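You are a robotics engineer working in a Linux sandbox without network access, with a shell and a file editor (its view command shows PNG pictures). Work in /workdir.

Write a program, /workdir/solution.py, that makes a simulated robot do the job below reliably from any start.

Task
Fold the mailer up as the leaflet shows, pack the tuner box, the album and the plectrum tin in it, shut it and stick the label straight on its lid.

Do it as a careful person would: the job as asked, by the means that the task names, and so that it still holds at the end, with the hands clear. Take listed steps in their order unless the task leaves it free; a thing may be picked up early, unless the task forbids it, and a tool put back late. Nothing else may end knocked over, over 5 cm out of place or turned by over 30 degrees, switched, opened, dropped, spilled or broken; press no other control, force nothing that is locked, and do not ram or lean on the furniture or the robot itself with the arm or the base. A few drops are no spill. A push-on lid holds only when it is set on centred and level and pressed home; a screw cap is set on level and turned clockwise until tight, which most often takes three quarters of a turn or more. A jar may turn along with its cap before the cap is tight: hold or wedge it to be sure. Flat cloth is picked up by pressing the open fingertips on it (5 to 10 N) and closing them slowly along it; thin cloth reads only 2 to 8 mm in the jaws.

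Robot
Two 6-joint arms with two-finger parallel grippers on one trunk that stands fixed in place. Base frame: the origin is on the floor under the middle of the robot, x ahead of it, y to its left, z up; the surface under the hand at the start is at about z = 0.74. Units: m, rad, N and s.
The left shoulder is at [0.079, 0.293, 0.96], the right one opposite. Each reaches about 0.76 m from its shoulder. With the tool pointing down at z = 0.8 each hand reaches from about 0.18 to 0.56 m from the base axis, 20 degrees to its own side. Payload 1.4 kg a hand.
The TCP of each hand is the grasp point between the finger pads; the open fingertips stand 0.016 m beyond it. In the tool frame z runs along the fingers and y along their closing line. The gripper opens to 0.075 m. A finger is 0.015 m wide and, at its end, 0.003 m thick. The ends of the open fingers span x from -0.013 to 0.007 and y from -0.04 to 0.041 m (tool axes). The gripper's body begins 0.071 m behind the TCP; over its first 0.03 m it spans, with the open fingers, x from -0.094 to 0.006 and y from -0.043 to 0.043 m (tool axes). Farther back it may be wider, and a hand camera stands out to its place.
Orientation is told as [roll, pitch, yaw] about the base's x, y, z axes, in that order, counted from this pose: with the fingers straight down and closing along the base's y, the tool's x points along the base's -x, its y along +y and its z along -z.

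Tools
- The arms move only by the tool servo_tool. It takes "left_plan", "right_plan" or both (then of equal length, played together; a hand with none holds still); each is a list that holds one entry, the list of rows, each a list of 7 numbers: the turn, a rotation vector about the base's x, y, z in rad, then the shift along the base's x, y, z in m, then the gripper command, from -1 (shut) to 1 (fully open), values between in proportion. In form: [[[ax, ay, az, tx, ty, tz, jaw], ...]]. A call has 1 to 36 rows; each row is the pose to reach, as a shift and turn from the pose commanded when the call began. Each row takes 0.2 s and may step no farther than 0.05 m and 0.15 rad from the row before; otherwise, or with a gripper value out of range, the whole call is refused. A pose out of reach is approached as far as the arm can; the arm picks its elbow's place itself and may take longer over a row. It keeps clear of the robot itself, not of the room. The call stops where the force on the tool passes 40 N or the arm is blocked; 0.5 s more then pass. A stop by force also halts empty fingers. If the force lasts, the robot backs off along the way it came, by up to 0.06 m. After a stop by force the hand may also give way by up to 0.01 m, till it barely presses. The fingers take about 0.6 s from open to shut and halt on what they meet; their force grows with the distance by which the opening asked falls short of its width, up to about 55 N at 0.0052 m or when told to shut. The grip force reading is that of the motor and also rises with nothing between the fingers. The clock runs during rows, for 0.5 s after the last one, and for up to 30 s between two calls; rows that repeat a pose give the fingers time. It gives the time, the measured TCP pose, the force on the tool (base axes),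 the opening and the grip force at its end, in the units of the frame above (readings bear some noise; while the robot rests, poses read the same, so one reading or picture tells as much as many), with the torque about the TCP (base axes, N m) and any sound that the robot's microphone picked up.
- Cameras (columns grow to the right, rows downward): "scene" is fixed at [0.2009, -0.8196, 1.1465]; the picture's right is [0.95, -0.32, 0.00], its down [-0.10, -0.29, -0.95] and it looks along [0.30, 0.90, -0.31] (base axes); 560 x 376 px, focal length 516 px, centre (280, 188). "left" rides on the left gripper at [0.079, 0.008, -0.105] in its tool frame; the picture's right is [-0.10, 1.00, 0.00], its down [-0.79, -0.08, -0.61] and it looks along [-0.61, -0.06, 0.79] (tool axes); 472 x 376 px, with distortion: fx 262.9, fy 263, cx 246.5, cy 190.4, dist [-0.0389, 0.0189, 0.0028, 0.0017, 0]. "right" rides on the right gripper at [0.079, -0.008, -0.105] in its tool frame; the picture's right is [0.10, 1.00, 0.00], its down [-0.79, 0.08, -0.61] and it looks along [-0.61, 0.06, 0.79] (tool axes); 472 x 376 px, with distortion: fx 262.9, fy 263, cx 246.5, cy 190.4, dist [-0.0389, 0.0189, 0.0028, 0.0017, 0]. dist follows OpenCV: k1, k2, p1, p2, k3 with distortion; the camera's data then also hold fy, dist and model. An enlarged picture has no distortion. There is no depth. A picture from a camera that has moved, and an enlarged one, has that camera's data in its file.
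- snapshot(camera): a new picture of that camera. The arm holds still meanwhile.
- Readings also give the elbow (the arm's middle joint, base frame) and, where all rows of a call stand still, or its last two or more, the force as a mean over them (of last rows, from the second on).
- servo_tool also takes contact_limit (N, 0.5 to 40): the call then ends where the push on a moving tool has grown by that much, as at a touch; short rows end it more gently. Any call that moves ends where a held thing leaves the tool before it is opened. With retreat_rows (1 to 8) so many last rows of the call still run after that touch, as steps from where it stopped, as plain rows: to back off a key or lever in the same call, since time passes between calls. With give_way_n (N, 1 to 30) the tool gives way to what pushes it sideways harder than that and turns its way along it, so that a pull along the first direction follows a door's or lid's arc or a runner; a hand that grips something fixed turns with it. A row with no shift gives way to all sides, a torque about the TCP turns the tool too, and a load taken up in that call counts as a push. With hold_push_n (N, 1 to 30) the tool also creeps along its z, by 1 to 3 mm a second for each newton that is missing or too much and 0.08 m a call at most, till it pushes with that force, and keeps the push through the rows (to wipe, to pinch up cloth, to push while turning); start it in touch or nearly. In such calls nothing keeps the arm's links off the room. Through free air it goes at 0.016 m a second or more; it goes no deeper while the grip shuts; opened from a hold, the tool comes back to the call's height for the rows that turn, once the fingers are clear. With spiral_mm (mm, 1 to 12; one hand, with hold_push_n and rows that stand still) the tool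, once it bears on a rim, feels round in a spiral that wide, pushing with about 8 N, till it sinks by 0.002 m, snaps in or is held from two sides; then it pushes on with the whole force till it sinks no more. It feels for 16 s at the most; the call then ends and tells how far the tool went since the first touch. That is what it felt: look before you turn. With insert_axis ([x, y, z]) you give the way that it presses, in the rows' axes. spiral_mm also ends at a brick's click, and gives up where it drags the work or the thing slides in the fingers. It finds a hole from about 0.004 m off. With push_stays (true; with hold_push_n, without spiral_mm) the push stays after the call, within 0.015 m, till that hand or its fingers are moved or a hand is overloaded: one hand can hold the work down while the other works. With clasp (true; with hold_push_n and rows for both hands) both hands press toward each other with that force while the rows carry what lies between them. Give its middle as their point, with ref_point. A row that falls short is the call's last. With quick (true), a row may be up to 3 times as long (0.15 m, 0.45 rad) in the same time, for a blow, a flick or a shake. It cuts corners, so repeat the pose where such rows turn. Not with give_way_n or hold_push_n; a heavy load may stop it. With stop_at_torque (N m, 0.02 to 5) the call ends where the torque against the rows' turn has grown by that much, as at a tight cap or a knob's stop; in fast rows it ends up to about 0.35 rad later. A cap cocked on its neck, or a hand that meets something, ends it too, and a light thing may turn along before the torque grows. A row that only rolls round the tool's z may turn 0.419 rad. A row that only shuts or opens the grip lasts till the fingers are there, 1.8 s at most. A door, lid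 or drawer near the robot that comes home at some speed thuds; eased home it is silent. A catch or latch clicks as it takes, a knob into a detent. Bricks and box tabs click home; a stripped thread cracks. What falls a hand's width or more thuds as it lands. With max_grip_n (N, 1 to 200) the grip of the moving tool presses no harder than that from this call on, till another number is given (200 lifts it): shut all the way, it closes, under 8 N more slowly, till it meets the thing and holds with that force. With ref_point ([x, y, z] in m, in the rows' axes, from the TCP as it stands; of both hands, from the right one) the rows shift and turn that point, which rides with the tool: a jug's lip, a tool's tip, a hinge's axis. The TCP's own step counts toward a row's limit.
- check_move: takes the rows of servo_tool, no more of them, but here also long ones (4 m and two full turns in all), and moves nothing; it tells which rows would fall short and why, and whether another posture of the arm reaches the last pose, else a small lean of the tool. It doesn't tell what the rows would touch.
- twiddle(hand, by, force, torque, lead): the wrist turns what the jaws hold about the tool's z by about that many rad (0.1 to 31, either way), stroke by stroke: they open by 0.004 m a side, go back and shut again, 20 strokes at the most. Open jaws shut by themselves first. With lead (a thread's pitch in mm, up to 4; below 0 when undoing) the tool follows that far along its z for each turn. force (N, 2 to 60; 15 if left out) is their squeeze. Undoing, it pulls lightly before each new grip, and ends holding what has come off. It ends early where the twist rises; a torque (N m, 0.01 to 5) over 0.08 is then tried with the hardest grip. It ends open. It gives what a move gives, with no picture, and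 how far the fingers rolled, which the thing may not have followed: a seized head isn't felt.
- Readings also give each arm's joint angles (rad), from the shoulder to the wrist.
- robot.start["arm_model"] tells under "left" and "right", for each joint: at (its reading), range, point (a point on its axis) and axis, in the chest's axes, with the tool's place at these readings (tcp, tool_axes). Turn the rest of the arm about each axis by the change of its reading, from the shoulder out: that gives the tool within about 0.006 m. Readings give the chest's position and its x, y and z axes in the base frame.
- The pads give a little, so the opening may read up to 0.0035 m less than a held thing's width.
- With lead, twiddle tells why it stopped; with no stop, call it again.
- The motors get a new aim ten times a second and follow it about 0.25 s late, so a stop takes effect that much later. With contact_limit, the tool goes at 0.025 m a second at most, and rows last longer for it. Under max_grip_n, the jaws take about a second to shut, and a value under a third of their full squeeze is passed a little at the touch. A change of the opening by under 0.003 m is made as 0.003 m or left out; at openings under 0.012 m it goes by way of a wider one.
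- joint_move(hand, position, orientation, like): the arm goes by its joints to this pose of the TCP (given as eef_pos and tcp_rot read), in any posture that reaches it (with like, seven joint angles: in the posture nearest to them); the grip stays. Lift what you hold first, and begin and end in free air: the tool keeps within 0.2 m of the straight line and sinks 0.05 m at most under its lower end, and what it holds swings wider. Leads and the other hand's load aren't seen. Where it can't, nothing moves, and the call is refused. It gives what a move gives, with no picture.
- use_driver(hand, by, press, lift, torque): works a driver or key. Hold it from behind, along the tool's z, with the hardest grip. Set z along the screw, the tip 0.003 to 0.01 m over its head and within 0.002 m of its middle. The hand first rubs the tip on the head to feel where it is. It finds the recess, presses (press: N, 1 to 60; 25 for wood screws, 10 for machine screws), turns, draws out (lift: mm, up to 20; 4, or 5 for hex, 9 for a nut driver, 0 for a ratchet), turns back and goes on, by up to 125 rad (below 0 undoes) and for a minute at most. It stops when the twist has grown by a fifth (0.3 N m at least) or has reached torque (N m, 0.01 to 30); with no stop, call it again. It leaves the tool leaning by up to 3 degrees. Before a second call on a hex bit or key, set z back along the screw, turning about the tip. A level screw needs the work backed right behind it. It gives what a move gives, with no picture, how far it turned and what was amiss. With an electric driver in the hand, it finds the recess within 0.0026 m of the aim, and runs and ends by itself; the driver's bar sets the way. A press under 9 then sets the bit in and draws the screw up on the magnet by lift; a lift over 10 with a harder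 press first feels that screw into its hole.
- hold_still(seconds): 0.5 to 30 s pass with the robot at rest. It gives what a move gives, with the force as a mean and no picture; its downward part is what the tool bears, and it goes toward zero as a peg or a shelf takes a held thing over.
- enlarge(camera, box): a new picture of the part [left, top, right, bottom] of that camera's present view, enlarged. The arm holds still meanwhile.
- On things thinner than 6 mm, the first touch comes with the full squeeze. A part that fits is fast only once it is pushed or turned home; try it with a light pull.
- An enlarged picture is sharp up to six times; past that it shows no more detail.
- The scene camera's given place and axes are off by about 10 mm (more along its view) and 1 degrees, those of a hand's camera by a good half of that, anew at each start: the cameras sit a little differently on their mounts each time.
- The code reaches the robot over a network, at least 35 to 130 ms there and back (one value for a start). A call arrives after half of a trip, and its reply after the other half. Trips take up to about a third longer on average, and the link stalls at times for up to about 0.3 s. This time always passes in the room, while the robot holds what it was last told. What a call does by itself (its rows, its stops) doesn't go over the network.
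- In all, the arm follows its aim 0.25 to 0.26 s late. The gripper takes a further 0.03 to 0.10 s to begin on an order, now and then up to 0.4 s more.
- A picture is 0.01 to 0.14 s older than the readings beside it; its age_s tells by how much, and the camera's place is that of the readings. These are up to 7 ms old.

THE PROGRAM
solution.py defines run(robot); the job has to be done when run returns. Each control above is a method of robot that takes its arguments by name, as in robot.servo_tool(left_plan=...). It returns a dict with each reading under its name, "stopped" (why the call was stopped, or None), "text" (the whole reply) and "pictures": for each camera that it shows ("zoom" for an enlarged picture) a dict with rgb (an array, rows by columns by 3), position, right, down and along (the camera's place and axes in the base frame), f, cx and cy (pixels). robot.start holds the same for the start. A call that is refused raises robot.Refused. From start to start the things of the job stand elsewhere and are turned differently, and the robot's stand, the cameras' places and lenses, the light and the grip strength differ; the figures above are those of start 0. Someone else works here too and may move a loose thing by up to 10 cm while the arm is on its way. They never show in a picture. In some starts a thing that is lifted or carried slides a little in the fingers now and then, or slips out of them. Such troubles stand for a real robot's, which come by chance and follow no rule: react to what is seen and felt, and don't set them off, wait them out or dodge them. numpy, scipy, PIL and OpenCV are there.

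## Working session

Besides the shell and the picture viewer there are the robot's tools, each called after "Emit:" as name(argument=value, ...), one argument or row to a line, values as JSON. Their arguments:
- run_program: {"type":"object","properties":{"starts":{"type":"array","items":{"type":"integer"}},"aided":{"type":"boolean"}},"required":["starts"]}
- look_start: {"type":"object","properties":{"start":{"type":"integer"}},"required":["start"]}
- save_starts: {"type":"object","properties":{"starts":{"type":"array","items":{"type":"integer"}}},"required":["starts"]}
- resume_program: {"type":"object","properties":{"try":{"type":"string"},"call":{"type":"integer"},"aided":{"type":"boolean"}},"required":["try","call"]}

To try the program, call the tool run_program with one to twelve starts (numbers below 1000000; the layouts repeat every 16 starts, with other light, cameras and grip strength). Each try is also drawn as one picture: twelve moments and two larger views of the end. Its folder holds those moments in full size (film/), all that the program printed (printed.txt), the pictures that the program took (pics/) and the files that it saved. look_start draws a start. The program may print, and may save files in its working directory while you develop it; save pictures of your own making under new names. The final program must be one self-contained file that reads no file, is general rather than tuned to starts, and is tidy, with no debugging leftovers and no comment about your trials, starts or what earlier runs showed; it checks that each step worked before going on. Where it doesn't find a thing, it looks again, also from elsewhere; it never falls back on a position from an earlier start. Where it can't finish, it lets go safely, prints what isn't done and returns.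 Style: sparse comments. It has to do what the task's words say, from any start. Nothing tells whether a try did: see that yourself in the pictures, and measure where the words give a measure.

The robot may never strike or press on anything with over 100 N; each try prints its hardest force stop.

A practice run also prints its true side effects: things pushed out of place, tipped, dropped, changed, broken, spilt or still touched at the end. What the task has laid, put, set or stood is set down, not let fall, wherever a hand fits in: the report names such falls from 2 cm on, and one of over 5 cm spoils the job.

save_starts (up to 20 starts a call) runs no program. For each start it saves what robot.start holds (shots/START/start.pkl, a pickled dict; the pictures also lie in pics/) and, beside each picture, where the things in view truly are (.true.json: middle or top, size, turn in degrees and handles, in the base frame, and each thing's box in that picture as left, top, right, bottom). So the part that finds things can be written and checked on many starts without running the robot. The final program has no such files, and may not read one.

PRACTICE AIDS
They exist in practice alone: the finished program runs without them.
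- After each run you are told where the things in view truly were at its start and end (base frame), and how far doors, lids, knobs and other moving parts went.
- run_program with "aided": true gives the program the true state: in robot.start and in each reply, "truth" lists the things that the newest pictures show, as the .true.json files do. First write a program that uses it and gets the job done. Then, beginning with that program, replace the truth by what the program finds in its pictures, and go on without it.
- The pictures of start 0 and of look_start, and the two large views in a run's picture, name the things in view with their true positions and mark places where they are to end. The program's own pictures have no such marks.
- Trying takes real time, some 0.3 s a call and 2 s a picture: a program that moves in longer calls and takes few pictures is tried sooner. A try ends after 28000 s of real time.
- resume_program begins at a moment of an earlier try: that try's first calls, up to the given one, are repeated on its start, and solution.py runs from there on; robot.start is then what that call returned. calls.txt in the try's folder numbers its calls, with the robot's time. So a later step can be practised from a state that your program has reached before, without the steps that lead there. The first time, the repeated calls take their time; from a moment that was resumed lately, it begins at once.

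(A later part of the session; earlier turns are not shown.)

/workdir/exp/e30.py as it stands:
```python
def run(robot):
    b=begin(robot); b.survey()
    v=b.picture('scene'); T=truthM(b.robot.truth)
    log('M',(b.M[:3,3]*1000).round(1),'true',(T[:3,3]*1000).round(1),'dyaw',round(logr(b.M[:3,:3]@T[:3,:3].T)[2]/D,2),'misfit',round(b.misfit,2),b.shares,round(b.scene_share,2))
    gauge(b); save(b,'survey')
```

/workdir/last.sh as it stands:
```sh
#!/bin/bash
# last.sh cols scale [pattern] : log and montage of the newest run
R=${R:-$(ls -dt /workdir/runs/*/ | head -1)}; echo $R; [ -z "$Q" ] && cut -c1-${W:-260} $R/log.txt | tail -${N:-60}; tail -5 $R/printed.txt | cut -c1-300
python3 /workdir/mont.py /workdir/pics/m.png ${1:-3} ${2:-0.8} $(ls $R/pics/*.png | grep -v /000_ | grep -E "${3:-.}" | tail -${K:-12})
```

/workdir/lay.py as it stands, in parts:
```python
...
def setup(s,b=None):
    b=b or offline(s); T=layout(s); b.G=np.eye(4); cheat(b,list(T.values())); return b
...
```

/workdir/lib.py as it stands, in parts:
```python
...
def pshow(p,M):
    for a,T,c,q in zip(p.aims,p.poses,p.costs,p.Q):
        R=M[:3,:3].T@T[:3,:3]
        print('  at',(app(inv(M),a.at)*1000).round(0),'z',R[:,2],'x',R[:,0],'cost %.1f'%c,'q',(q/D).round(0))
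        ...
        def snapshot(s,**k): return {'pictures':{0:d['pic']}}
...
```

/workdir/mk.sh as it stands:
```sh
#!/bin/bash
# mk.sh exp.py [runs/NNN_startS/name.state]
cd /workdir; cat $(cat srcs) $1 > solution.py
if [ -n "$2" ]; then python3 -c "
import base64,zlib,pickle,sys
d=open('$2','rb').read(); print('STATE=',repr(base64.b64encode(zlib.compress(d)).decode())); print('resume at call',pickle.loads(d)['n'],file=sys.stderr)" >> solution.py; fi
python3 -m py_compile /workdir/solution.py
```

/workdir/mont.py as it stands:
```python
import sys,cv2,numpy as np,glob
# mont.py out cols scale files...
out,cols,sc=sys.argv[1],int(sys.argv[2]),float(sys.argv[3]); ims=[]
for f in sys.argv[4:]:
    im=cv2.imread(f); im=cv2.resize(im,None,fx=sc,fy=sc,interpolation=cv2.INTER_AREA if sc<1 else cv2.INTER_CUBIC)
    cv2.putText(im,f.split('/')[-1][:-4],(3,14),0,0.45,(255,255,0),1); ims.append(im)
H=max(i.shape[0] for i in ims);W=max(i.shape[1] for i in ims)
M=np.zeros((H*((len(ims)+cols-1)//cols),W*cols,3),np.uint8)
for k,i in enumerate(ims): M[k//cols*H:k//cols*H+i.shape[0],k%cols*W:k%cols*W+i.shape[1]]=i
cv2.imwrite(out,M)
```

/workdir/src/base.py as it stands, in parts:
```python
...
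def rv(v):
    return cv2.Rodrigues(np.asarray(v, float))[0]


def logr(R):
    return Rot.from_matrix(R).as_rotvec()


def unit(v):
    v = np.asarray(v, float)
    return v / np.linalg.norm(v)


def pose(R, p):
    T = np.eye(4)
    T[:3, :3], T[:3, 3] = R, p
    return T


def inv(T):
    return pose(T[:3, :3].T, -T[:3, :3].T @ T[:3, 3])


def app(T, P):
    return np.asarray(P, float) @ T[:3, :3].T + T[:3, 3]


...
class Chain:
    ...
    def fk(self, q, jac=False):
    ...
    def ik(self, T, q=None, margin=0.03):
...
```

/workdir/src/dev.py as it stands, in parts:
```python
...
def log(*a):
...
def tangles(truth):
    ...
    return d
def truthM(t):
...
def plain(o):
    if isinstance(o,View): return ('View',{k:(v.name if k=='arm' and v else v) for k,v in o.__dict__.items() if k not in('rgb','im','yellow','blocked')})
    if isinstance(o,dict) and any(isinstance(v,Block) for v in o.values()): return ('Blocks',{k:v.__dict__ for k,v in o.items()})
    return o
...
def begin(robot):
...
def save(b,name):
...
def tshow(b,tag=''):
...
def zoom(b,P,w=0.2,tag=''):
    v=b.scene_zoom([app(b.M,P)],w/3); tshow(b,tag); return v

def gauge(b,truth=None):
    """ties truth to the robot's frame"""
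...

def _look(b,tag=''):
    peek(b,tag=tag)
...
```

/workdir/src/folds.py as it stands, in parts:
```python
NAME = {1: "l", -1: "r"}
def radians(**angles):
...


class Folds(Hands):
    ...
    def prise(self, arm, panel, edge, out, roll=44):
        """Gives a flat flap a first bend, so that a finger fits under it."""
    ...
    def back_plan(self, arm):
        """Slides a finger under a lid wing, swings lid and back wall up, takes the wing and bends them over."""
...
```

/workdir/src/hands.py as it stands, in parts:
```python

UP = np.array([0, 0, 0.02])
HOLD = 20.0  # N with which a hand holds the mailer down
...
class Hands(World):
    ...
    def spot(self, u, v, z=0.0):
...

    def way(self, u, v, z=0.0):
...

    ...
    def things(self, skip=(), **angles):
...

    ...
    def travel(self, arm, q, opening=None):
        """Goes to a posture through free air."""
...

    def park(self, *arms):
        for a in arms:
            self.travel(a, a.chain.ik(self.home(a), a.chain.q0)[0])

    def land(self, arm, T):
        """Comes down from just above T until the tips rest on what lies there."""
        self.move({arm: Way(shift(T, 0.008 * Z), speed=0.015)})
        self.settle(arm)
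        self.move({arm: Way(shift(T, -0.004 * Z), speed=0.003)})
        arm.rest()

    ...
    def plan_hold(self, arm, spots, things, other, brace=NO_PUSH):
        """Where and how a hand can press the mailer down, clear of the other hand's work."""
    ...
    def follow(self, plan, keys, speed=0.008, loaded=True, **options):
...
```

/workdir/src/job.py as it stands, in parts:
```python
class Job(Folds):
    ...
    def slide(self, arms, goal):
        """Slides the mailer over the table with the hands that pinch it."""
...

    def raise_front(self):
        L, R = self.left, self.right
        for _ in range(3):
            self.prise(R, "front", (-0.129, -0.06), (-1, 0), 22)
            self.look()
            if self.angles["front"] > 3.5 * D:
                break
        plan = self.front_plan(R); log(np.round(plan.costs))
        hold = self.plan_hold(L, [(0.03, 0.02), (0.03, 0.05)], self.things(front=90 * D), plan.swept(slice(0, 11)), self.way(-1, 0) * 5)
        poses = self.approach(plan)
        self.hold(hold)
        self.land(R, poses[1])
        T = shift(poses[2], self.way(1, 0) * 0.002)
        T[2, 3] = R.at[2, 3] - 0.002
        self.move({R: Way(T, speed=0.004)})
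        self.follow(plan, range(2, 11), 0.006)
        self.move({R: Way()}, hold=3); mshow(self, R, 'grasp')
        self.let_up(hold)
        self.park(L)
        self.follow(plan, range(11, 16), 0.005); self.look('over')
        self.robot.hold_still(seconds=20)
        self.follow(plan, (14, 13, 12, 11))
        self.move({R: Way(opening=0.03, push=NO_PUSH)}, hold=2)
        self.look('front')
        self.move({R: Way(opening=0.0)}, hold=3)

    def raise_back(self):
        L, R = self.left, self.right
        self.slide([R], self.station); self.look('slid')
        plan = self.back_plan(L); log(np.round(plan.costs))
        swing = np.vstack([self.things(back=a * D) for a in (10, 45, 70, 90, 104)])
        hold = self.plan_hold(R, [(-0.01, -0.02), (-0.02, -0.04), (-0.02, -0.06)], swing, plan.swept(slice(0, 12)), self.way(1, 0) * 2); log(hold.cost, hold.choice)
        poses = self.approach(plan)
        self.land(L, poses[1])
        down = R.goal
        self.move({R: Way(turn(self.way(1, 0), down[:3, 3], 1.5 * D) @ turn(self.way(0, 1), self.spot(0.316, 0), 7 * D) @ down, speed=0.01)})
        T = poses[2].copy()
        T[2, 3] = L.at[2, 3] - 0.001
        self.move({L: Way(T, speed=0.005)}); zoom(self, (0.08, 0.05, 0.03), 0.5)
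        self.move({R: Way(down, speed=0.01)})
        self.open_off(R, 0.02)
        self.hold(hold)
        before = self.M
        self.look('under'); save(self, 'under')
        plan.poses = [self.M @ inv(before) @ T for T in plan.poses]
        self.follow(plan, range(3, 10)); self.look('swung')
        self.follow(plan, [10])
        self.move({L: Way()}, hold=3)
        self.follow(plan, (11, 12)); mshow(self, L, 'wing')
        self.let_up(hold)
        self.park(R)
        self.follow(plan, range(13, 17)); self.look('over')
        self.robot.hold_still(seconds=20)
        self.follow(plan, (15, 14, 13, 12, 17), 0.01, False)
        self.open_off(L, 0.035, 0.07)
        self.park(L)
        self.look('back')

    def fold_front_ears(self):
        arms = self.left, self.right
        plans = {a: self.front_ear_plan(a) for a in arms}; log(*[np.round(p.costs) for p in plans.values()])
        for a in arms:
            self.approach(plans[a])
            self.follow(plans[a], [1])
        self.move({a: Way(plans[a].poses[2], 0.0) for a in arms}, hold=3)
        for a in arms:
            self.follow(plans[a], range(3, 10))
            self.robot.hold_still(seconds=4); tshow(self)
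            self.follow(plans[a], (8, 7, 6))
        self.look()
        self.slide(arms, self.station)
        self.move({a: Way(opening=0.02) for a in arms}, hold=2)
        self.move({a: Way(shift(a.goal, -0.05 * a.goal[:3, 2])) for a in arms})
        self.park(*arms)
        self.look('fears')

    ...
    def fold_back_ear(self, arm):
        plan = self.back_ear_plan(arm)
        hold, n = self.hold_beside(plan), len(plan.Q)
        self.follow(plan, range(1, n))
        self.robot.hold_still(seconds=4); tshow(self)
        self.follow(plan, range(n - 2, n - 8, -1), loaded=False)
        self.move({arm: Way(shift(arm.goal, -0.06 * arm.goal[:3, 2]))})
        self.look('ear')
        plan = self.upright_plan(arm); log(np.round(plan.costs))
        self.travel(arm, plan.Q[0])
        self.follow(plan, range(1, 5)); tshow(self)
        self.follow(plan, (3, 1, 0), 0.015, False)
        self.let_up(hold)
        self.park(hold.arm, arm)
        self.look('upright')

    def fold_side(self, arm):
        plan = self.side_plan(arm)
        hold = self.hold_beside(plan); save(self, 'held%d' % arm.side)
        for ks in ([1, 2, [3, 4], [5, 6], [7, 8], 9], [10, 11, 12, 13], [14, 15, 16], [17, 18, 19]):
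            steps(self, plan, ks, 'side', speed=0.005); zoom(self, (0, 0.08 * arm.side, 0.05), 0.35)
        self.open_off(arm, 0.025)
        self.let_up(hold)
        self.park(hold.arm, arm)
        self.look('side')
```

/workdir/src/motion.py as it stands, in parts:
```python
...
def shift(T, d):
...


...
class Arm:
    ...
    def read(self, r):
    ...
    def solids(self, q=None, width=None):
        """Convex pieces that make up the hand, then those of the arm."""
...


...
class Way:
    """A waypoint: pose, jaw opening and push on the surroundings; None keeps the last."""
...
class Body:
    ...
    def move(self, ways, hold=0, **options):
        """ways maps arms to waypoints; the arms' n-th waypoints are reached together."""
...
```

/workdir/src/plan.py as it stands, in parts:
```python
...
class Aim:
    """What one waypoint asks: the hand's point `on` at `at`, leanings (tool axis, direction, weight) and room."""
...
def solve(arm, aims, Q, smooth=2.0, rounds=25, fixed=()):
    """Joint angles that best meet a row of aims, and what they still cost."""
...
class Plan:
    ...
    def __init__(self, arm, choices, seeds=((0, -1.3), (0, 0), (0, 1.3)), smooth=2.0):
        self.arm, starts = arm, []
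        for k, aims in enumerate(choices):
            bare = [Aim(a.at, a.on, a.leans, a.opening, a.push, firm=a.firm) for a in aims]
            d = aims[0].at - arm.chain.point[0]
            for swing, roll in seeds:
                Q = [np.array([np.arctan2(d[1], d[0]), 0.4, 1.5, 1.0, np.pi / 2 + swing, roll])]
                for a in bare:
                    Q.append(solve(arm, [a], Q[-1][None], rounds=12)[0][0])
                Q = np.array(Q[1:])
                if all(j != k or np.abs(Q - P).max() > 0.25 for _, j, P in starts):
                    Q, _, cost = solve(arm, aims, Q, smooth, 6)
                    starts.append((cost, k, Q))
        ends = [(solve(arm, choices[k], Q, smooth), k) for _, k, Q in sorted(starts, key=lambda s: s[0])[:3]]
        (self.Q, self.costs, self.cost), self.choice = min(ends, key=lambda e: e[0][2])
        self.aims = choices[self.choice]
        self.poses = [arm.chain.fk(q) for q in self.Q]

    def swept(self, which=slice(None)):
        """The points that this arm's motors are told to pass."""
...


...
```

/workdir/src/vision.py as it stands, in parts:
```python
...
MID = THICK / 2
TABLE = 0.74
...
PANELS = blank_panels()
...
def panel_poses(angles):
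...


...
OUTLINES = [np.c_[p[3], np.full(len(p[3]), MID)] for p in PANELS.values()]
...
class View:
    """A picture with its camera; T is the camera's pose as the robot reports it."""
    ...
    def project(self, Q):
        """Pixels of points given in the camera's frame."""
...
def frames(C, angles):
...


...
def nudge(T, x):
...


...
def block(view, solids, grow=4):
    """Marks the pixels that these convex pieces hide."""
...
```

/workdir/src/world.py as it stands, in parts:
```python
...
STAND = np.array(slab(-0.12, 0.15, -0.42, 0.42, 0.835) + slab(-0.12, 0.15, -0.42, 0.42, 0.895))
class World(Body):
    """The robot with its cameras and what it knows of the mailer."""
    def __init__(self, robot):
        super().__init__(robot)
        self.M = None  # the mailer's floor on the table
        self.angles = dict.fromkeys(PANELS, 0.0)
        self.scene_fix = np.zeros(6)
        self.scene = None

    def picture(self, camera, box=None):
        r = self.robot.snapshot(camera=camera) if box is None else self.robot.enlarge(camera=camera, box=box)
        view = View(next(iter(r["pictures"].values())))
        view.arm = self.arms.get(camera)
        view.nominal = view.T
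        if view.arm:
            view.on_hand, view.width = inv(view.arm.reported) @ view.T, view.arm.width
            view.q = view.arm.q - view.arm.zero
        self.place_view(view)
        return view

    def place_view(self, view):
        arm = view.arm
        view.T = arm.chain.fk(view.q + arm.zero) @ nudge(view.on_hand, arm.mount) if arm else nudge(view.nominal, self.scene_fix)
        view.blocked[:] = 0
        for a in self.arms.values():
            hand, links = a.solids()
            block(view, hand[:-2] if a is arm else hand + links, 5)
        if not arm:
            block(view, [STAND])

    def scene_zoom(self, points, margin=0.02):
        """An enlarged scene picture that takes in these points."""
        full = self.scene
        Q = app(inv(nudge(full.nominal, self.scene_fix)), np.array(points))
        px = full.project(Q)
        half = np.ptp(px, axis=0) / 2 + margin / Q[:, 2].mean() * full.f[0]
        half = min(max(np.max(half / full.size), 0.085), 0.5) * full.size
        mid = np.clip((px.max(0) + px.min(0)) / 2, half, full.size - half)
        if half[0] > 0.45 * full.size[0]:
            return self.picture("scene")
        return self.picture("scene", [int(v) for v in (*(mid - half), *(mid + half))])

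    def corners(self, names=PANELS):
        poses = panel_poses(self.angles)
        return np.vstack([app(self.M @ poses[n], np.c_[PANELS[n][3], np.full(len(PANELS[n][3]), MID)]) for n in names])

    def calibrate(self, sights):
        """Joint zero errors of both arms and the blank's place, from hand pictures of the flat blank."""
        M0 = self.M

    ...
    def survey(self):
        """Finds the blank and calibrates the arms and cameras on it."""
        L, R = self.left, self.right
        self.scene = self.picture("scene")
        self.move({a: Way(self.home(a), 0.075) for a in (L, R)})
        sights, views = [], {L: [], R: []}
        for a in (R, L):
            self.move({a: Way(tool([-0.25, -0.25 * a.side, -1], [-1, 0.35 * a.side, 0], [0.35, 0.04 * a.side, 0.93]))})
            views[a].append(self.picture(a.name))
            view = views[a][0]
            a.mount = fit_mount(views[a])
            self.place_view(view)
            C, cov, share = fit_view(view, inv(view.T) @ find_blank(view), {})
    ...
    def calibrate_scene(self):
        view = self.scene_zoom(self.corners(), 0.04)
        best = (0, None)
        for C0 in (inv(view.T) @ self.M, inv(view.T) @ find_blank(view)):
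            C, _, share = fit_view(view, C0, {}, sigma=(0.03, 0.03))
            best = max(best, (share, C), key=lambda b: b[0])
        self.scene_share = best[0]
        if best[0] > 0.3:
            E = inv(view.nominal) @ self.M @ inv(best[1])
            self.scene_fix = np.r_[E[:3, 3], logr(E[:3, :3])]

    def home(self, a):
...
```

```bash
cd /workdir && python3 - <<'E'
import re
s=open('src/world.py').read()
a=s.index('    def picture(self'); b=s.index('    def corners(self')
s=s[:a]+'''    def picture(self, camera, box=None):
        r = self.robot.snapshot(camera=camera) if box is None else self.robot.enlarge(camera=camera, box=box)
        return self.view_of(camera, next(iter(r["pictures"].values())))

    def view_of(self, camera, pic):
        view = View(pic)
        view.arm = self.arms.get(camera)
        view.nominal = view.T
        if view.arm:
            view.on_hand, view.width = inv(view.arm.reported) @ view.T, view.arm.width
            view.q = view.arm.q - view.arm.zero
        self.place_view(view)
        return view

    def place_view(self, view):
        arm = view.arm
        view.T = arm.chain.fk(view.q + arm.zero) @ nudge(view.on_hand, arm.mount) if arm else nudge(view.nominal, self.scene_fix)
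        view.blocked[:] = 0
        for a in self.arms.values():
            hand, links = a.solids()
            block(view, hand[:-2] if a is arm else hand + links, 5)
        if not arm:
            block(view, [STAND])

    def zoom(self, camera, points, margin=0.02):
        """An enlarged picture that takes in these points; None if the camera faces elsewhere."""
        full, arm = self.lenses[camera], self.arms.get(camera)
        Q = app(inv(arm.at @ nudge(full.on_hand, arm.mount) if arm else nudge(full.nominal, self.scene_fix)), np.array(points))
        px = full.project(Q)
        shown = (Q[:, 2] > 0.03) & np.all((px > 0) & (px < full.size), 1)
        if shown.mean() < 0.25:
            return None
        px = px[shown]
        half = np.ptp(px, axis=0) / 2 + margin / Q[shown, 2].mean() * full.f[0]
        half = min(max(np.max(half / full.size), 0.085), 0.5) * full.size
        mid = np.clip((px.max(0) + px.min(0)) / 2, half, full.size - half)
        return self.picture(camera, None if half[0] > 0.45 * full.size[0] else [int(v) for v in (*(mid - half), *(mid + half))])

    def views(self, points, margin=0.03):
        return [v for v in (self.zoom(c, points, margin) for c in self.lenses) if v]

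    def look(self, step=0.008, **ranges):
        """Brings the mailer's place and angles up to date; ranges are those of the hinges that may have moved."""
        reach = [self.corners(**{n: r[k] * D for n, r in ranges.items()}) for k in (0, 1)]
        fit = Fit(self.views(np.vstack(reach + [self.corners()])), self.M, self.angles).run(ranges, step)
        self.M, self.angles = fit.M, fit.angles
        return fit

'''+s[b:]
s=s.replace('''    def corners(self, names=PANELS):
        poses = panel_poses(self.angles)
        return np.vstack([app(self.M @ poses[n], np.c_[PANELS[n][3], np.full(len(PANELS[n][3]), MID)]) for n in names])''','''    def corners(self, **angles):
        return np.vstack([app(T, P) for T, P in zip(frames(self.M, {**self.angles, **angles}), OUTLINES)])''')
s=s.replace('''        self.scene = None
''','''        self.lenses = {c: self.view_of(c, pic) for c, pic in robot.start["pictures"].items()}
''')
s=s.replace('''        self.scene = self.picture("scene")
''','').replace('self.scene_zoom(self.corners(), 0.04)','self.zoom("scene", self.corners(), 0.04)')
open('src/world.py','w').write(s)

s=open('src/hands.py').read()
s=s.replace('''            self.travel(a, a.chain.ik(self.home(a), a.chain.q0)[0])
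''','''            eye = np.array([0.27, 0.3 * a.side, 1.2])
            leans = [(unit([-0.34, 0, 0.94]), unit(self.spot(0.03, 0, 0.05) - eye), 20), (X, -X, 1)]
            self.travel(a, solve(a, [Aim(eye, CAMERA, leans, firm=0.1)], a.chain.q0[None])[0][0])
''')
s=s.replace('''UP = np.array([0, 0, 0.02])''','''CAMERA = np.array([0.079, 0, -0.121])  # from the fingertips''')
s=s.replace('''        self.move({arm: Way(shift(T, 0.008 * Z), speed=0.015)})''','''        self.move({arm: Way(shift(T, 0.009 * Z), speed=0.005)})''')
open('src/hands.py','w').write(s)

s=open('src/dev.py').read()
s=s.replace('''    if isinstance(o,dict) and any(isinstance(v,Block)''','''    if isinstance(o,dict) and any(isinstance(v,View) for v in o.values()): return ('Views',{k:plain(v)[1] for k,v in o.items()})
    if isinstance(o,dict) and any(isinstance(v,Block)''')
s=s.replace('''        if isinstance(v,tuple) and v and isinstance(v[0],str) and v[0]=='Blocks\'''','''        if isinstance(v,tuple) and v and isinstance(v[0],str) and v[0]=='Views':
            o={}
            for n,x in v[1].items():
                w=o[n]=View.__new__(View); w.__dict__.update(x); w.arm=b.arms.get(w.arm)
            setattr(b,k,o)
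        if isinstance(v,tuple) and v and isinstance(v[0],str) and v[0]=='Blocks\'''')
s=s.replace("v=b.scene_zoom([app(b.M,P)],w/3)","v=b.zoom('scene',[app(b.M,P)],w/3)")
a=s.index('def _look(')
s=s[:a]+'''_look=World.look; _seen={}
_pic=World.picture
def _picture(b,*a):
    v=_pic(b,*a); t=b.robot.truth if hasattr(b.robot,'n') else None
    if t: _seen.update(tangles(t)); _seen.update({'M':truthM(t)} if any(x['name']=='mailer' for x in t) else {})
    return v
World.picture=_picture
def _logged_look(b,*a,**k):
    _seen.clear(); M0=b.M; f=_look(b,*a,**k); e=''
    if 'M' in _seen and hasattr(b,'G'):
        T=b.G@_seen['M']; e=((f.M-T)[:2,3]*1000).round(1),round(logr(f.M[:3,:3]@T[:3,:3].T)[2]/D,1)
    log('  look',b.robot.n,len(f.views),'share %.2f'%f.share,'moved',(app(inv(M0),f.M[:3,3])[:2]*1000).round(),round(logr(f.M[:3,:3]@M0[:3,:3].T)[2]/D,1),'err',*e,
        ' '.join('%s %d/%s(%.1f)'%(n,round(a/D),_seen.get(n),f.support[n]) for n,a in f.angles.items() if n in k or abs(a/D-_seen.get(n,a/D))>4))
    return f
World.look=_logged_look
'''
open('src/dev.py','w').write(s)
E
cat exp/e30.py; python3 - <<'E'
import sys; sys.path.insert(0,'/workdir')
from lay import *
b=setup(3); print(list(b.lenses))
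ims=[]
for a in (b.left,b.right):
    eye = np.array([0.27, 0.3 * a.side, 1.2])
    leans = [(unit([-0.34, 0, 0.94]), unit(b.spot(0.03, 0, 0.05) - eye), 20), (X, -X, 1)]
    Q,c,_=solve(a, [Aim(eye, CAMERA, leans, firm=0.1)], a.chain.q0[None]); print(Q/D,c,a.chain.fk(Q[0]))
E
```

```text
def run(robot):
    b=begin(robot); b.survey()
    v=b.picture('scene'); T=truthM(b.robot.truth)
    log('M',(b.M[:3,3]*1000).round(1),'true',(T[:3,3]*1000).round(1),'dyaw',round(logr(b.M[:3,:3]@T[:3,:3].T)[2]/D,2),'misfit',round(b.misfit,2),b.shares,round(b.scene_share,2))
    gauge(b); save(b,'survey')
['scene', 'right', 'left']
[[ 31.7  -16.27  87.94  82.88  86.62 -67.84]] [np.float64(2.4536583370668716)] [[ 0.22  0.92  0.33  0.29]
 [ 0.95 -0.12 -0.28  0.19]
 [-0.21  0.38 -0.9   1.11]
 [ 0.    0.    0.    1.  ]]
[[-33.36 -20.12 125.3   82.9   32.59  87.62]] [np.float64(2.8944139490227743)] [[ 0.36  0.84  0.4   0.29]
 [ 0.41 -0.53  0.75 -0.24]
 [ 0.84 -0.11 -0.53  1.07]
 [ 0.    0.    0.    1.  ]]
```

```bash
cd /workdir && python3 - <<'E'
import sys; sys.path.insert(0,'/workdir')
from lay import *
b=setup(3)
for eye in ([0.27,0.3,1.2],[0.3,0.3,1.18],[0.33,0.3,1.18],[0.36,0.3,1.18],[0.33,0.26,1.17]):
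  for a in (b.left,b.right):
    e = np.array(eye)*[1,a.side,1]
    leans = [(unit([-0.34, 0, 0.94]), unit(b.spot(0.03, 0, 0.05) - e), 20), (X, unit([-1,0.6*a.side,0]), 2)]
    Q,c,_=solve(a, [Aim(e, CAMERA, leans, firm=0.1)], a.chain.q0[None]); T=a.chain.fk(Q[0]); print(eye,(Q[0]/D).round(),np.round(c),T[:3,3],T[:3,0],T[:3,2])
E
```

```text
[0.27, 0.3, 1.2] [ 31. -15.  87.  83.  86. -65.] [5.] [0.3  0.19 1.11] [ 0.16  0.96 -0.23] [ 0.33 -0.27 -0.9 ]
[0.27, 0.3, 1.2] [-31. -12. 121.  83.  32.  74.] [12.] [ 0.3  -0.24  1.07] [0.17 0.49 0.85] [ 0.35  0.78 -0.52]
[0.3, 0.3, 1.18] [ 25.  -7.  83.  83.  80. -66.] [5.] [0.32 0.19 1.09] [ 0.08  0.95 -0.29] [ 0.25 -0.3  -0.92]
[0.3, 0.3, 1.18] [-26.   2. 112.  83.  33.  60.] [11.] [ 0.33 -0.24  1.05] [-0.02  0.54  0.84] [ 0.22  0.82 -0.52]
[0.33, 0.3, 1.18] [ 23.  -4.  82.  83.  79. -75.] [6.] [0.34 0.19 1.09] [ 0.2   0.94 -0.27] [ 0.23 -0.31 -0.92]
[0.33, 0.3, 1.18] [-24.   6. 108.  83.  34.  67.] [11.] [ 0.35 -0.24  1.05] [0.08 0.53 0.85] [ 0.19  0.82 -0.53]
[0.36, 0.3, 1.18] [ 21.  -2.  80.  83.  77. -85.] [7.] [0.36 0.19 1.09] [ 0.34  0.91 -0.24] [ 0.22 -0.33 -0.92]
[0.36, 0.3, 1.18] [-23.   8. 105.  83.  34.  76.] [12.] [ 0.37 -0.24  1.05] [0.2  0.51 0.84] [ 0.17  0.82 -0.54]
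[0.33, 0.26, 1.17] [-14.  15.  97.  83.  37.  51.] [8.] [0.36 0.2  1.04] [-0.34 -0.56  0.76] [ 0.05 -0.81 -0.58]
[0.33, 0.26, 1.17] [-14.  14.  96.  83.  38.  51.] [8.] [ 0.36 -0.21  1.04] [-0.34  0.58  0.74] [ 0.05  0.8  -0.6 ]
```

```bash
cd /workdir && python3 - <<'E'
import sys; sys.path.insert(0,'/workdir')
from lay import *
b=setup(3)
for eye in ([0.27,0.35,1.2],[0.3,0.37,1.19],[0.3,0.35,1.21]):
  for a in (b.left,b.right):
    e = np.array(eye)*[1,a.side,1]; s=a.side
    leans = [(unit([-0.3, 0, 0.95]), unit(np.array([0.4,0,0.8]) - e), 20), (X, unit([0,s,0]), 2)]
    Q,c,_=solve(a, [Aim(e, CAMERA, leans, firm=0.1)], np.array([[28*s,-10,84,83,90-8*s,-65*s]])*D); T=a.chain.fk(Q[0]); print(eye,(Q[0]/D).round(),np.round(c),T[:3,3],T[:3,0],T[:3,2])
print(b.left.chain.q0/D,b.right.chain.q0/D)
E
```

```text
[0.27, 0.35, 1.2] [ 15. -26.  94.  83.  74. -91.] [1.] [0.29 0.23 1.12] [ 0.39  0.89 -0.23] [ 0.38 -0.38 -0.84]
[0.27, 0.35, 1.2] [-41. -28. 129.  83.  31. 113.] [13.] [ 0.29 -0.27  1.07] [0.65 0.06 0.76] [ 0.53  0.68 -0.51]
[0.3, 0.37, 1.19] [   3.  -24.   96.   83.   65. -108.] [1.] [0.31 0.25 1.11] [ 0.49  0.84 -0.23] [ 0.37 -0.44 -0.82]
[0.3, 0.37, 1.19] [-40. -19. 125.  83.  31. 113.] [12.] [ 0.31 -0.28  1.06] [0.7  0.04 0.72] [ 0.49  0.7  -0.51]
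[0.3, 0.35, 1.21] [  11.  -24.   93.   83.   71. -104.] [2.] [0.3  0.23 1.12] [ 0.53  0.83 -0.16] [ 0.38 -0.4  -0.83]
[0.3, 0.35, 1.21] [-37. -21. 122.  83.  32. 113.] [13.] [ 0.31 -0.27  1.08] [0.65 0.13 0.75] [ 0.47  0.7  -0.53]
[11.73  7.17 97.44 74.64 89.93 11.27] [44.35 16.95 90.74 71.51 91.07 43.46]
```

```bash
cd /workdir && python3 - <<'E'
s=open('src/hands.py').read()
a=s.index("            eye = np.array([0.27"); b=s.index("    def land(")
s=s[:a]+"            self.travel(a, PARK)\n\n"+s[b:]
s=s.replace("CAMERA = np.array([0.079, 0, -0.121])  # from the fingertips","PARK = np.array([17, -24, 92, 82, 76, -86]) * D  # high to the side, with the camera on the work")
open('src/hands.py','w').write(s)
s=open('src/plan.py').read()
s=s.replace("np.array([np.arctan2(d[1], d[0]), 0.4","np.array([-arm.side * np.arctan2(d[1], d[0]), 0.4")
open('src/plan.py','w').write(s)
E
python3 - <<'E'
import sys; sys.path.insert(0,'/workdir')
from lay import *
b=setup(3)
b.M=pose(rv(Z*-6*D),[0.365,0.012,TABLE]); b.angles.update(radians(front=87,inner_l=10,inner_r=20))
t=time.time(); p=b.back_plan(b.left); print(time.time()-t); pshow(p,b.M)
swing = np.vstack([b.things(back=a * D) for a in (10, 45, 70, 90, 104)])
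for sp in [(-0.01,0.0),(-0.01, -0.02), (-0.02, -0.02),(-0.03, -0.02),(-0.02, -0.04), (-0.02, -0.06)]:
    h = b.plan_hold(b.right, [sp], swing, p.swept(slice(0, 12)), b.way(1, 0) * 2); print(sp,h.costs); pshow(h,b.M)
E
```

```text
2.2428367137908936
  at [157. 159.  35.] z [ 0.5  -0.64 -0.58] x [-0.81 -0.58 -0.07] cost 0.5 q [  2.  48. 100.  -5.  47.  44.]
  at [157. 159.   0.] z [ 0.53 -0.58 -0.62] x [-0.8  -0.58 -0.13] cost 8.9 q [  3.  51. 101. -11.  53.  43.]
  at [187. 107.   0.] z [ 0.51 -0.62 -0.59] x [-0.81 -0.57 -0.1 ] cost 1.6 q [  9.  57.  91. -10.  53.  50.]
  at [186. 107.  23.] z [ 0.46 -0.75 -0.47] x [-0.89 -0.39 -0.24] cost 0.7 q [  7.  56.  91. -13.  41.  37.]
  at [178. 106.  44.] z [ 0.34 -0.88 -0.32] x [-0.9  -0.22 -0.36] cost 3.0 q [  4.  59.  88. -11.  27.  26.]
  at [162. 106.  66.] z [ 0.22 -0.95 -0.22] x [-0.82 -0.06 -0.57] cost 3.2 q [ 3. 58. 85. -2. 16.  4.]
  at [142. 106.  86.] z [ 0.15 -0.97 -0.19] x [-0.67  0.05 -0.74] cost 2.9 q [  3.  54.  86.  14.  13. -22.]
  at [112. 109. 103.] z [ 0.12 -0.97 -0.21] x [-0.41  0.14 -0.9 ] cost 3.0 q [  3.  45.  96.  22.  13. -49.]
  at [ 74. 113. 111.] z [ 0.14 -0.91 -0.38] x [-0.1   0.37 -0.92] cost 1.8 q [  5.  30. 112.  20.  24. -68.]
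  at [ 35. 116. 106.] z [ 0.21 -0.86 -0.46] x [ 0.18  0.49 -0.85] cost 1.6 q [  7.  18. 132.   4.  31. -77.]
  at [ 35. 118. 106.] z [ 0.19 -0.85 -0.49] x [ 0.21  0.52 -0.82] cost 1.7 q [  7.  20. 126.  13.  32. -83.]
  at [ 45. 116. 109.] z [-0.06 -0.74 -0.67] x [ 0.44  0.58 -0.68] cost 10.9 q [  10.   29.  102.   49.   42. -114.]
  at [ 37. 118. 107.] z [ 0.12 -0.85 -0.52] x [ 0.28  0.53 -0.8 ] cost 0.1 q [  7.  22. 120.  23.  32. -93.]
  at [ 11. 118.  96.] z [ 0.24 -0.85 -0.46] x [ 0.47  0.52 -0.71] cost 0.2 q [  7.  15. 140.  -4.  32. -94.]
  at [ -7. 118.  83.] z [ 0.3  -0.85 -0.43] x [ 0.63  0.51 -0.59] cost 0.3 q [  7.  16. 152. -24.  32. -99.]
  at [-19. 118.  70.] z [ 0.3  -0.86 -0.41] x [ 0.75  0.48 -0.46] cost 3.5 q [   6.   20.  157.  -34.   31. -109.]
  at [-26. 118.  60.] z [ 0.29 -0.86 -0.43] x [ 0.78  0.47 -0.41] cost 11.7 q [   6.   23.  158.  -37.   31. -114.]
  at [ 65. 118. 111.] z [ 0.08 -0.85 -0.52] x [ 0.05  0.52 -0.85] cost 4.9 q [  7.  30. 105.  34.  32. -84.]
(-0.01, 0.0) [np.float64(0.1314659765575166), np.float64(2.490153576978553)]
  at [-13.  -9.  51.] z [ 0.17  0.28 -0.95] x [ 0.32 -0.92 -0.21] cost 0.1 q [ 51.  31. 108.  22.  89. -51.]
  at [-10.   0.   3.] z [ 0.15  0.26 -0.95] x [ 0.32 -0.92 -0.21] cost 2.5 q [ 51.  40. 106.  17.  89. -51.]
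(-0.01, -0.02) [np.float64(0.03715151691259066), np.float64(3.192202964325266)]
  at [-13. -29.  51.] z [ 0.12  0.36 -0.93] x [ 0.38 -0.88 -0.29] cost 0.0 q [ 46.  26. 116.  17.  83. -58.]
  at [-10. -20.   3.] z [ 0.12  0.36 -0.93] x [ 0.37 -0.88 -0.29] cost 3.2 q [ 47.  35. 116.   9.  83. -56.]
(-0.02, -0.02) [np.float64(0.11953281104921014), np.float64(0.899900507810416)]
  at [-23. -29.  51.] z [ 0.16  0.29 -0.94] x [ 0.14 -0.95 -0.27] cost 0.1 q [ 49.  28. 112.  21.  88. -41.]
  at [-20. -20.   3.] z [ 0.14  0.26 -0.95] x [ 0.15 -0.96 -0.24] cost 0.9 q [ 49.  37. 110.  16.  88. -42.]
(-0.03, -0.02) [np.float64(0.08824824073583741), np.float64(4.920840914600792)]
  at [-33. -29.  51.] z [ 0.07  0.32 -0.94] x [ 0.22 -0.93 -0.3 ] cost 0.1 q [ 48.  27. 113.  22.  82. -47.]
  at [-30. -20.   3.] z [ 0.06  0.33 -0.94] x [ 0.17 -0.94 -0.31] cost 4.9 q [ 48.  35. 113.  14.  82. -44.]
(-0.02, -0.04) [np.float64(0.18869673775370038), np.float64(7.320092036701497)]
  at [-23. -49.  51.] z [ 0.02  0.28 -0.96] x [ 0.44 -0.86 -0.24] cost 0.2 q [ 45.  27. 113.  27.  81. -64.]
  at [-20. -40.   3.] z [ 0.06  0.31 -0.95] x [ 0.39 -0.88 -0.26] cost 7.3 q [ 46.  33. 116.  14.  82. -59.]
(-0.02, -0.06) [np.float64(0.009544323356892565), np.float64(1.3950966527434496)]
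  at [-23. -69.  51.] z [ 0.16  0.42 -0.89] x [-0.07 -0.9  -0.43] cost 0.0 q [ 41.  19. 127.   9.  80. -35.]
  at [-20. -60.   3.] z [ 0.12  0.39 -0.91] x [-0.07 -0.92 -0.4 ] cost 1.4 q [ 41.  30. 124.   4.  80. -35.]
```

```bash
cd /workdir && python3 - <<'E'
s=open('src/job.py').read()
s=s.replace('''            self.look()
            if self.angles["front"] > 3.5 * D:''','''            self.look(front=(0, 30))
            if self.angles["front"] > 3.5 * D:''')
s=s.replace("self.follow(plan, range(11, 16), 0.005); self.look('over')","self.follow(plan, range(11, 16), 0.005); tshow(self)")
s=s.replace("self.look('front')","self.angles['front'] = 87 * D\n        self.look(front=(60, 100), fear_l=(-24, 9), fear_r=(-24, 9))")
s=s.replace("self.slide([R], self.station); self.look('slid')","self.slide([R], self.station); self.look()")
s=s.replace("[(-0.01, -0.02), (-0.02, -0.04), (-0.02, -0.06)]","[(-0.01, 0.0), (-0.02, -0.015)]")
s=s.replace("self.look('under');","self.look(back=(0, 18), wing_l=(0, 30));")
s=s.replace("self.follow(plan, range(3, 10)); self.look('swung')","self.follow(plan, range(3, 10)); self.angles['back'] = 100 * D; self.look(back=(80, 120), lid=(-9, 24), wing_l=(-9, 30))")
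s=s.replace("self.follow(plan, range(13, 17)); self.look('over')\n        self.robot.hold_still(seconds=20)","self.follow(plan, range(13, 17)); zoom(self, (0, 0, 0.05), 0.6)\n        self.robot.hold_still(seconds=30); tshow(self)")
s=s.replace("self.look('back')","self.angles.update(radians(back=87, lid=0, wing_l=0))\n        self.look(0.016, back=(51, 105), lid=(-15, 24), wing_l=(-24, 24), bear_l=(-24, 9), bear_r=(-24, 9))")
s=s.replace('''        self.look()
        self.slide(arms, self.station)''','''        self.angles.update(radians(fear_l=92, fear_r=92))
        self.look()
        self.slide(arms, self.station)''')
s=s.replace("self.look('fears')","self.look(fear_l=(60, 110), fear_r=(60, 110), front=(66, 96))")
s=s.replace("self.look('ear')","self.angles['bear_' + NAME[arm.side]] = 90 * D\n        self.look(back=(51, 99), **{'bear_' + NAME[arm.side]: (60, 120)})")
s=s.replace("self.look('upright')","self.look(back=(51, 99), lid=(-15, 24), **{'bear_' + NAME[arm.side]: (60, 120)})")
s=s.replace("self.look('side')","n = NAME[arm.side]; self.angles.update(radians(**{'outer_' + n: 90, 'top_' + n: 90, 'inner_' + n: 90})); self.look()")
open('src/job.py','w').write(s)
E
cat > exp/e32.py <<'E'
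def run(robot):
    b=begin(robot); L,R=b.left,b.right
    b.survey(); v=b.picture('scene'); gauge(b); log('misfit',round(b.misfit,2),b.shares,round(b.scene_share,2))
    b.park(L,R); b.look(); save(b,'survey')
    b.station=pose(rv(Z*-6*D),[0.365,0.012,TABLE])
    for a in (L,R):
        n='inner_'+NAME[a.side]
        b.prise(a,n,(0.0,a.side*0.24),(0,a.side)); b.park(a); b.look(**{n:(0,48)})
    save(b,'prised')
    b.raise_front(); save(b,'front')
    b.raise_back(); save(b,'back')
    b.fold_front_ears(); save(b,'fears')
    for a in (L,R): b.fold_back_ear(a); save(b,'bear%d'%a.side)
E
./mk.sh exp/e32.py
```

```text
(no output)
```

Emit:
run_program(
  starts=[3],
  aided=true,
)

```text
start 3: the program ran to its end; ended at 553 s after 249 calls; force stops 0; side effects: none; picture: runs/046_start3/film.png
truly, at the start (base frame, m): mailer middle [0.364, -0.008, 0.741], turned -90.0 degrees; tuner box middle [0.432, 0.293, 0.749], turned 22.0 degrees; mailer inside top [0.368, -0.008, 0.743], turned -90.0 degrees; album middle [0.573, 0.24, 0.748], turned 86.0 degrees; plectrum tin middle [0.256, 0.31, 0.748], turned -111.0 degrees; label middle [0.484, -0.266, 0.815], turned -97.0 degrees; mailer front wall middle [0.266, -0.007, 0.741], turned to 0.0 degrees (shut 90.0, open 0.0); mailer right front ear middle [0.266, -0.142, 0.741], turned to -0.0 degrees (shut 90.0, open 0.0); mailer left inner wall middle [0.365, 0.201, 0.741], turned to 0.0 degrees (shut 90.0, open 0.0); mailer right outer wall middle [0.362, -0.148, 0.741], turned to 0.0 degrees (shut 90.0, open 0.0); mailer left wall top middle [0.365, 0.167, 0.741], turned to 0.0 degrees (shut 90.0, open 0.0); mailer right wall top middle [0.362, -0.183, 0.741], turned to 0.0 degrees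 (shut 90.0, open 0.0); mailer left outer wall middle [0.365, 0.132, 0.741], turned to 0.0 degrees (shut 90.0, open 0.0); mailer left front ear middle [0.268, 0.128, 0.741], turned to -0.0 degrees (shut 90.0, open 0.0); mailer right inner wall middle [0.362, -0.217, 0.741], turned to 0.0 degrees (shut 90.0, open 0.0); mailer back wall middle [0.462, -0.009, 0.741], turned to -0.0 degrees (shut 90.0, open 0.0)
truly, at the end (base frame, m): mailer middle [0.378, 0.012, 0.741], turned -96.0 degrees; tuner box middle [0.432, 0.293, 0.749], turned 22.0 degrees; mailer inside top [0.382, 0.012, 0.743], turned -96.0 degrees; album middle [0.573, 0.24, 0.748], turned 86.0 degrees; plectrum tin middle [0.256, 0.31, 0.748], turned -111.0 degrees; label middle [0.484, -0.266, 0.815], turned -97.0 degrees; mailer right lid wing middle [0.498, -0.121, 0.853], turned to 14.6 degrees (shut 90.0, open 0.0); mailer left front ear middle [0.35, 0.122, 0.774], turned to 86.9 degrees (shut 90.0, open 0.0); mailer left lid wing middle [0.523, 0.118, 0.853], turned to 14.5 degrees (shut 90.0, open 0.0); mailer left inner wall middle [0.399, 0.213, 0.761], turned to 41.0 degrees (shut 90.0, open 0.0); mailer right inner wall middle [0.357, -0.194, 0.752], turned to 19.5 degrees (shut 90.0, open 0.0); mailer right front ear middle [0.328, -0.088, 0.774], turned to 90.1 degrees (shut 90.0, open 0.0); mailer right back ear middle [0.424, -0.1, 0.783], turned to 86.9 degrees (shut 90.0, open 0.0); mailer left back ear middle [0.447, 0.114, 0.783], turned to 83.6 degrees (shut 90.0, open 0.0); mailer right wall top middle [0.36, -0.162, 0.742], turned to -0.7 degrees (shut 90.0, open 0.0); mailer left wall top middle [0.396, 0.186, 0.742], turned to -1.7 degrees (shut 90.0, open 0.0)
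truly, parts that move: mailer front wall turns from 90 (shut) to 0 (open) degrees: 0 at the start, -0.1 to 144.7 on the way, 85.1 at the end; mailer right front ear turns from 90 (shut) to 0 (open) degrees: -0 at the start, -19.5 to 155.6 on the way, 90.1 at the end; mailer left inner wall turns from 90 (shut) to 0 (open) degrees: 0 at the start, 0 to 50.7 on the way, 41 at the end; mailer right outer wall turns from 90 (shut) to 0 (open) degrees: 0 at the start, -0.2 to 2 on the way, 0.2 at the end; mailer left wall top turns from 90 (shut) to 0 (open) degrees: 0 at the start, -3.4 to 2.3 on the way, -1.7 at the end; mailer right wall top turns from 90 (shut) to 0 (open) degrees: 0 at the start, -1.5 to 2.5 on the way, -0.7 at the end; mailer left outer wall turns from 90 (shut) to 0 (open) degrees: 0 at the start, -0.1 to 2.1 on the way, 0.3 at the end; mailer left front ear turns from 90 (shut) to 0 (open) degrees: -0 at the start, -19.5 to 150.6 on the way, 86.9 at the end
```

```bash
cd /workdir && N=120 W=250 K=9 ./last.sh 3 0.8 zoom | grep -v travel
```

```text
/workdir/runs/046_start3/
misfit 0.37 12 0.59
  look 36 3 share 0.82 moved [ 3. -1.] 0.0 err [ 2.6 -0.9] 0.0 
== saved survey call 36 t 61.7
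   sight left 0.65 [-5.3  1.3  2.3]
44 down l goal [ -7.4 208.   -1.5] at [ -3.2 207.1  -1. ] rot [-0.  -1.  -0.2] F [ 0.3  1.4 18.1] w 0.0749 {}
45 shut l goal [ -7.4 208.   -1.5] at [ -3.1 206.6  -1. ] rot [-0.1 -1.1 -0.1] F [ 1.3  2.  19.9] w 0.0673 {}
46 roll l goal [ -2.7 197.7  22.8] at [ -3.1 193.7  23.5] rot [-0.5  0.5  0.4] F [-2.8  2.  23. ] w 0.0626 {'inner_l': 50.7, 'top_l': 2.3}
  look 52 3 share 0.85 moved [ 1. -3.] -0.0 err [ 3.9 -1.1] 0.0 inner_l 38/41.4(0.9)
   sight right 0.52 [-5.2 -0.3  0.6]
61 down r goal [ -10.9 -209.2    2.6] at [ -10.1 -207.     3.6] rot [0.2 0.1 0.4] F [ 1.9 -2.7 19.9] w 0.0749 {}
62 shut r goal [ -10.9 -209.2    2.6] at [  -9.3 -202.9    3.3] rot [ 1.4 -0.1  0.5] F [ 0.9 -2.4 19.4] w 0.0652 {}
63 roll r goal [  -8.6 -194.2   26. ] at [  -6.9 -190.5   28.5] rot [ 0.3 -0.8  0.1] F [-1.4 -2.7 23. ] w 0.0605 {'inner_r': 46.9, 'top_r': 2.5}
  look 69 3 share 0.84 moved [0. 3.] -0.0 err [ 4.  -1.5] -0.0 inner_r 18/19.8(1.0)
== saved prised call 69 t 128.3
   sight right 0.0 [0. 0. 0.]
78 down r goal [-97.1 -63.    2.7] at [-95.3 -61.    4.2] rot [ 0.2 -0.5  0.3] F [-3.6 -0.9 19.3] w 0.0749 {'top_r': -1.3, 'inner_r': 19.8, 'top_l': -3.4}
79 shut r goal [-97.1 -63.    2.7] at [-94.3 -60.6   4. ] rot [ 0.3 -0.6  0.3] F [-2.3  0.8 20.7] w 0.0724 {}
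80 roll r goal [-91.9 -60.5  18.3] at [-85.2 -59.5  14.9] rot [ 0.3 -1.   0.3] F [-1.6 -0.6 18.8] w 0.054 {'front': 3.9}
  look 85 3 share 0.83 moved [-3.  1.] -0.0 err [ 2.4 -0.6] 0.9 front 5/3.9(1.0)
[9. 9. 1. 1. 1. 1. 1. 1. 2. 0. 1. 0. 0. 0. 0. 3.]
   sight right 0.82 [-1.9  2.2 -0.7]
104 grasp r goal [-75.4 -47.8  33.6] at [-70.3 -50.4  41.4] rot [ 0.3 -1.7 -0.1] F [-0.4 -3.7  6.4] w 0.0043 {'front': 72.8, 'bear_l': 1.0, 'inner_l': 41.2}
    108  {'front': 141.2, 'fear_r': -5.5, 'fear_l': -5.6} ([0.391, -0.003, 0.741], -92.0, 0)
  look 114 3 share 0.89 moved [-5. -5.] 1.4 err [ 1.9 -1.7] 0.3 front 86/86.4(0.9) fear_l -7/-8.1(0.9) fear_r -8/-8.1(0.8)
== saved front call 115 t 232.8
  look 119 3 share 0.82 moved [6. 6.] -0.8 err [ 3.1 -2.6] 0.7 
[ 1. 10.  1.  2.  5. 15.  8.  1.  1.  2.  2. 17.  0.  0.  0.  1. 10.  6.]
16.29084596713449 0
   sight left 0.78 [-3.4  3.6  4.7]
    131  {'wing_l': 1.0, 'front': 89.8, 'fear_r': -8.0, 'lid': 1.4, 'back': 1.5} ([0.387, 0.015, 0.783], -97.0, 9)
  look 143 2 share 0.78 moved [-2.  2.] -1.6 err [-1.6  3.7] 1.0 back 7/6.9(0.2) wing_l 10/8.8(0.7)
== saved under call 143 t 271.8
  look 147 3 share 0.83 moved [ 3. -0.] -0.5 err [-0.2  4. ] 0.5 back 101/101.4(0.0) lid 2/0.9(0.0) wing_l 31/29.0(0.7)
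150 wing l goal [ 29.9 121.7 111.8] at [ 39.5 131.6 108.8] rot [ 3.7 -0.4  1.9] F [ 7.1 -1.9  9. ] w 0.0025 {'wing_l': -1.2, 'front': 86.0, 'back': 100.4, 'lid': 6.3, 'fear_l': -8.0}
    155  {'wing_l': -5.2, 'top_l': -1.5, 'bear_l': -3.7, 'lid': 8.4, 'back': 137.9} ([0.37, 0.009, 0.741], -105.0, 0)
    156  {'bear_l': -8.4, 'lid': 6.5, 'back': 140.0} ([0.37, 0.008, 0.741], -105.0, 0)
  look 163 3 share 0.85 moved [-6. -4.] -2.5 err [ 2.1 -0.4] 0.1 back 80/81.1(0.2) lid 2/1.3(0.4) bear_l -2/None(0.8) wing_l 2/2.3(1.0) bear_r -1/-1.1(1.0)
== saved back call 163 t 339.5
[0. 0. 0. 0. 0. 0. 0. 0. 0. 0. 0.] [137. 133. 133.   1.   0.   0.   0.   0.   0.   0.   0.]
   sight left 0.55 [-3.6 -1.1 -2.7]
   sight right 0.74 [-6.  -0.2 -0.4]
    178  {'fear_l': 150.6, 'fear_r': 16.7, 'front': 88.0, 'bear_r': -1.0, 'bear_l': -1.0} ([0.368, 0.016, 0.742], -104.0, 0)
    181  {'fear_l': 86.8, 'fear_r': 155.6, 'front': 85.4, 'back': 73.7} ([0.372, 0.006, 0.743], -104.0, 1)
  look 185 3 share 0.74 moved [-7. -8.] -3.6 err [1.  1.5] 0.5 fear_l 92/87.2(0.3) fear_r 92/96.3(0.3)
  look 193 3 share 0.85 moved [-2.  0.] -1.2 err [1.7 1.7] 0.3 front 87/None(0.9) fear_l 89/87.1(0.5) fear_r 92/90.2(0.7)
== saved fears call 193 t 415.3
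[0. 0. 0. 0. 0. 0. 0. 0. 0. 0. 0. 0. 0. 1.] 2.6418112498124384 1
   sight left 0.55 [-4.1  3.7 -0.6]
    206  {'bear_l': 145.3, 'fear_r': 90.1, 'back': 67.5, 'wing_l': 2.2} ([0.377, 0.01, 0.741], -97.0, 0)
  look 211 3 share 0.78 moved [-2. -1.] 0.1 err [-0.4  1.1] 0.4 back 68/67.5(0.7) bear_l 84/83.8(0.8)
[1. 1. 5. 0. 0.]
    213  {'wing_l': 47.5, 'back': 84.4, 'bear_l': 83.8} ([0.377, 0.01, 0.741], -97.0, 0)
  look 221 3 share 0.79 moved [ 2. -1.] -0.1 err [ 1.4 -0.1] 0.3 back 59/None(0.2) lid -2/None(0.5) bear_l 84/83.8(0.7) wing_l 2/14.3(0.5)
== saved bear1 call 221 t 482.5
[ 7. 27. 17.  8.  4.  2.  1.  0.  0.  0.  0.  0.  0.  0.] 2.0814978369526704 0
   sight right 0.62 [-0.2 -1.9  0.6]
    234  {'bear_r': 150.3, 'back': 60.8, 'wing_r': -1.2} ([0.378, 0.012, 0.741], -96.0, 0)
  look 239 3 share 0.84 moved [-1.  3.] 0.9 err [-0.1  0.5] 0.2 back 61/61.0(0.8) bear_r 88/86.9(0.8)
[0. 1. 3. 1. 1.]
    241  {'wing_r': 19.6, 'back': 70.3, 'bear_r': 86.9} ([0.378, 0.012, 0.741], -96.0, 0)
  look 249 3 share 0.73 moved [1. 1.] 0.2 err [1.  1.3] 0.5 back 57/None(0.2) lid -3/None(0.4) wing_l 2/14.5(0.4) bear_r 88/86.9(0.8) wing_r -1/14.6(0.3)
== saved bear-1 call 249 t 552.7
```

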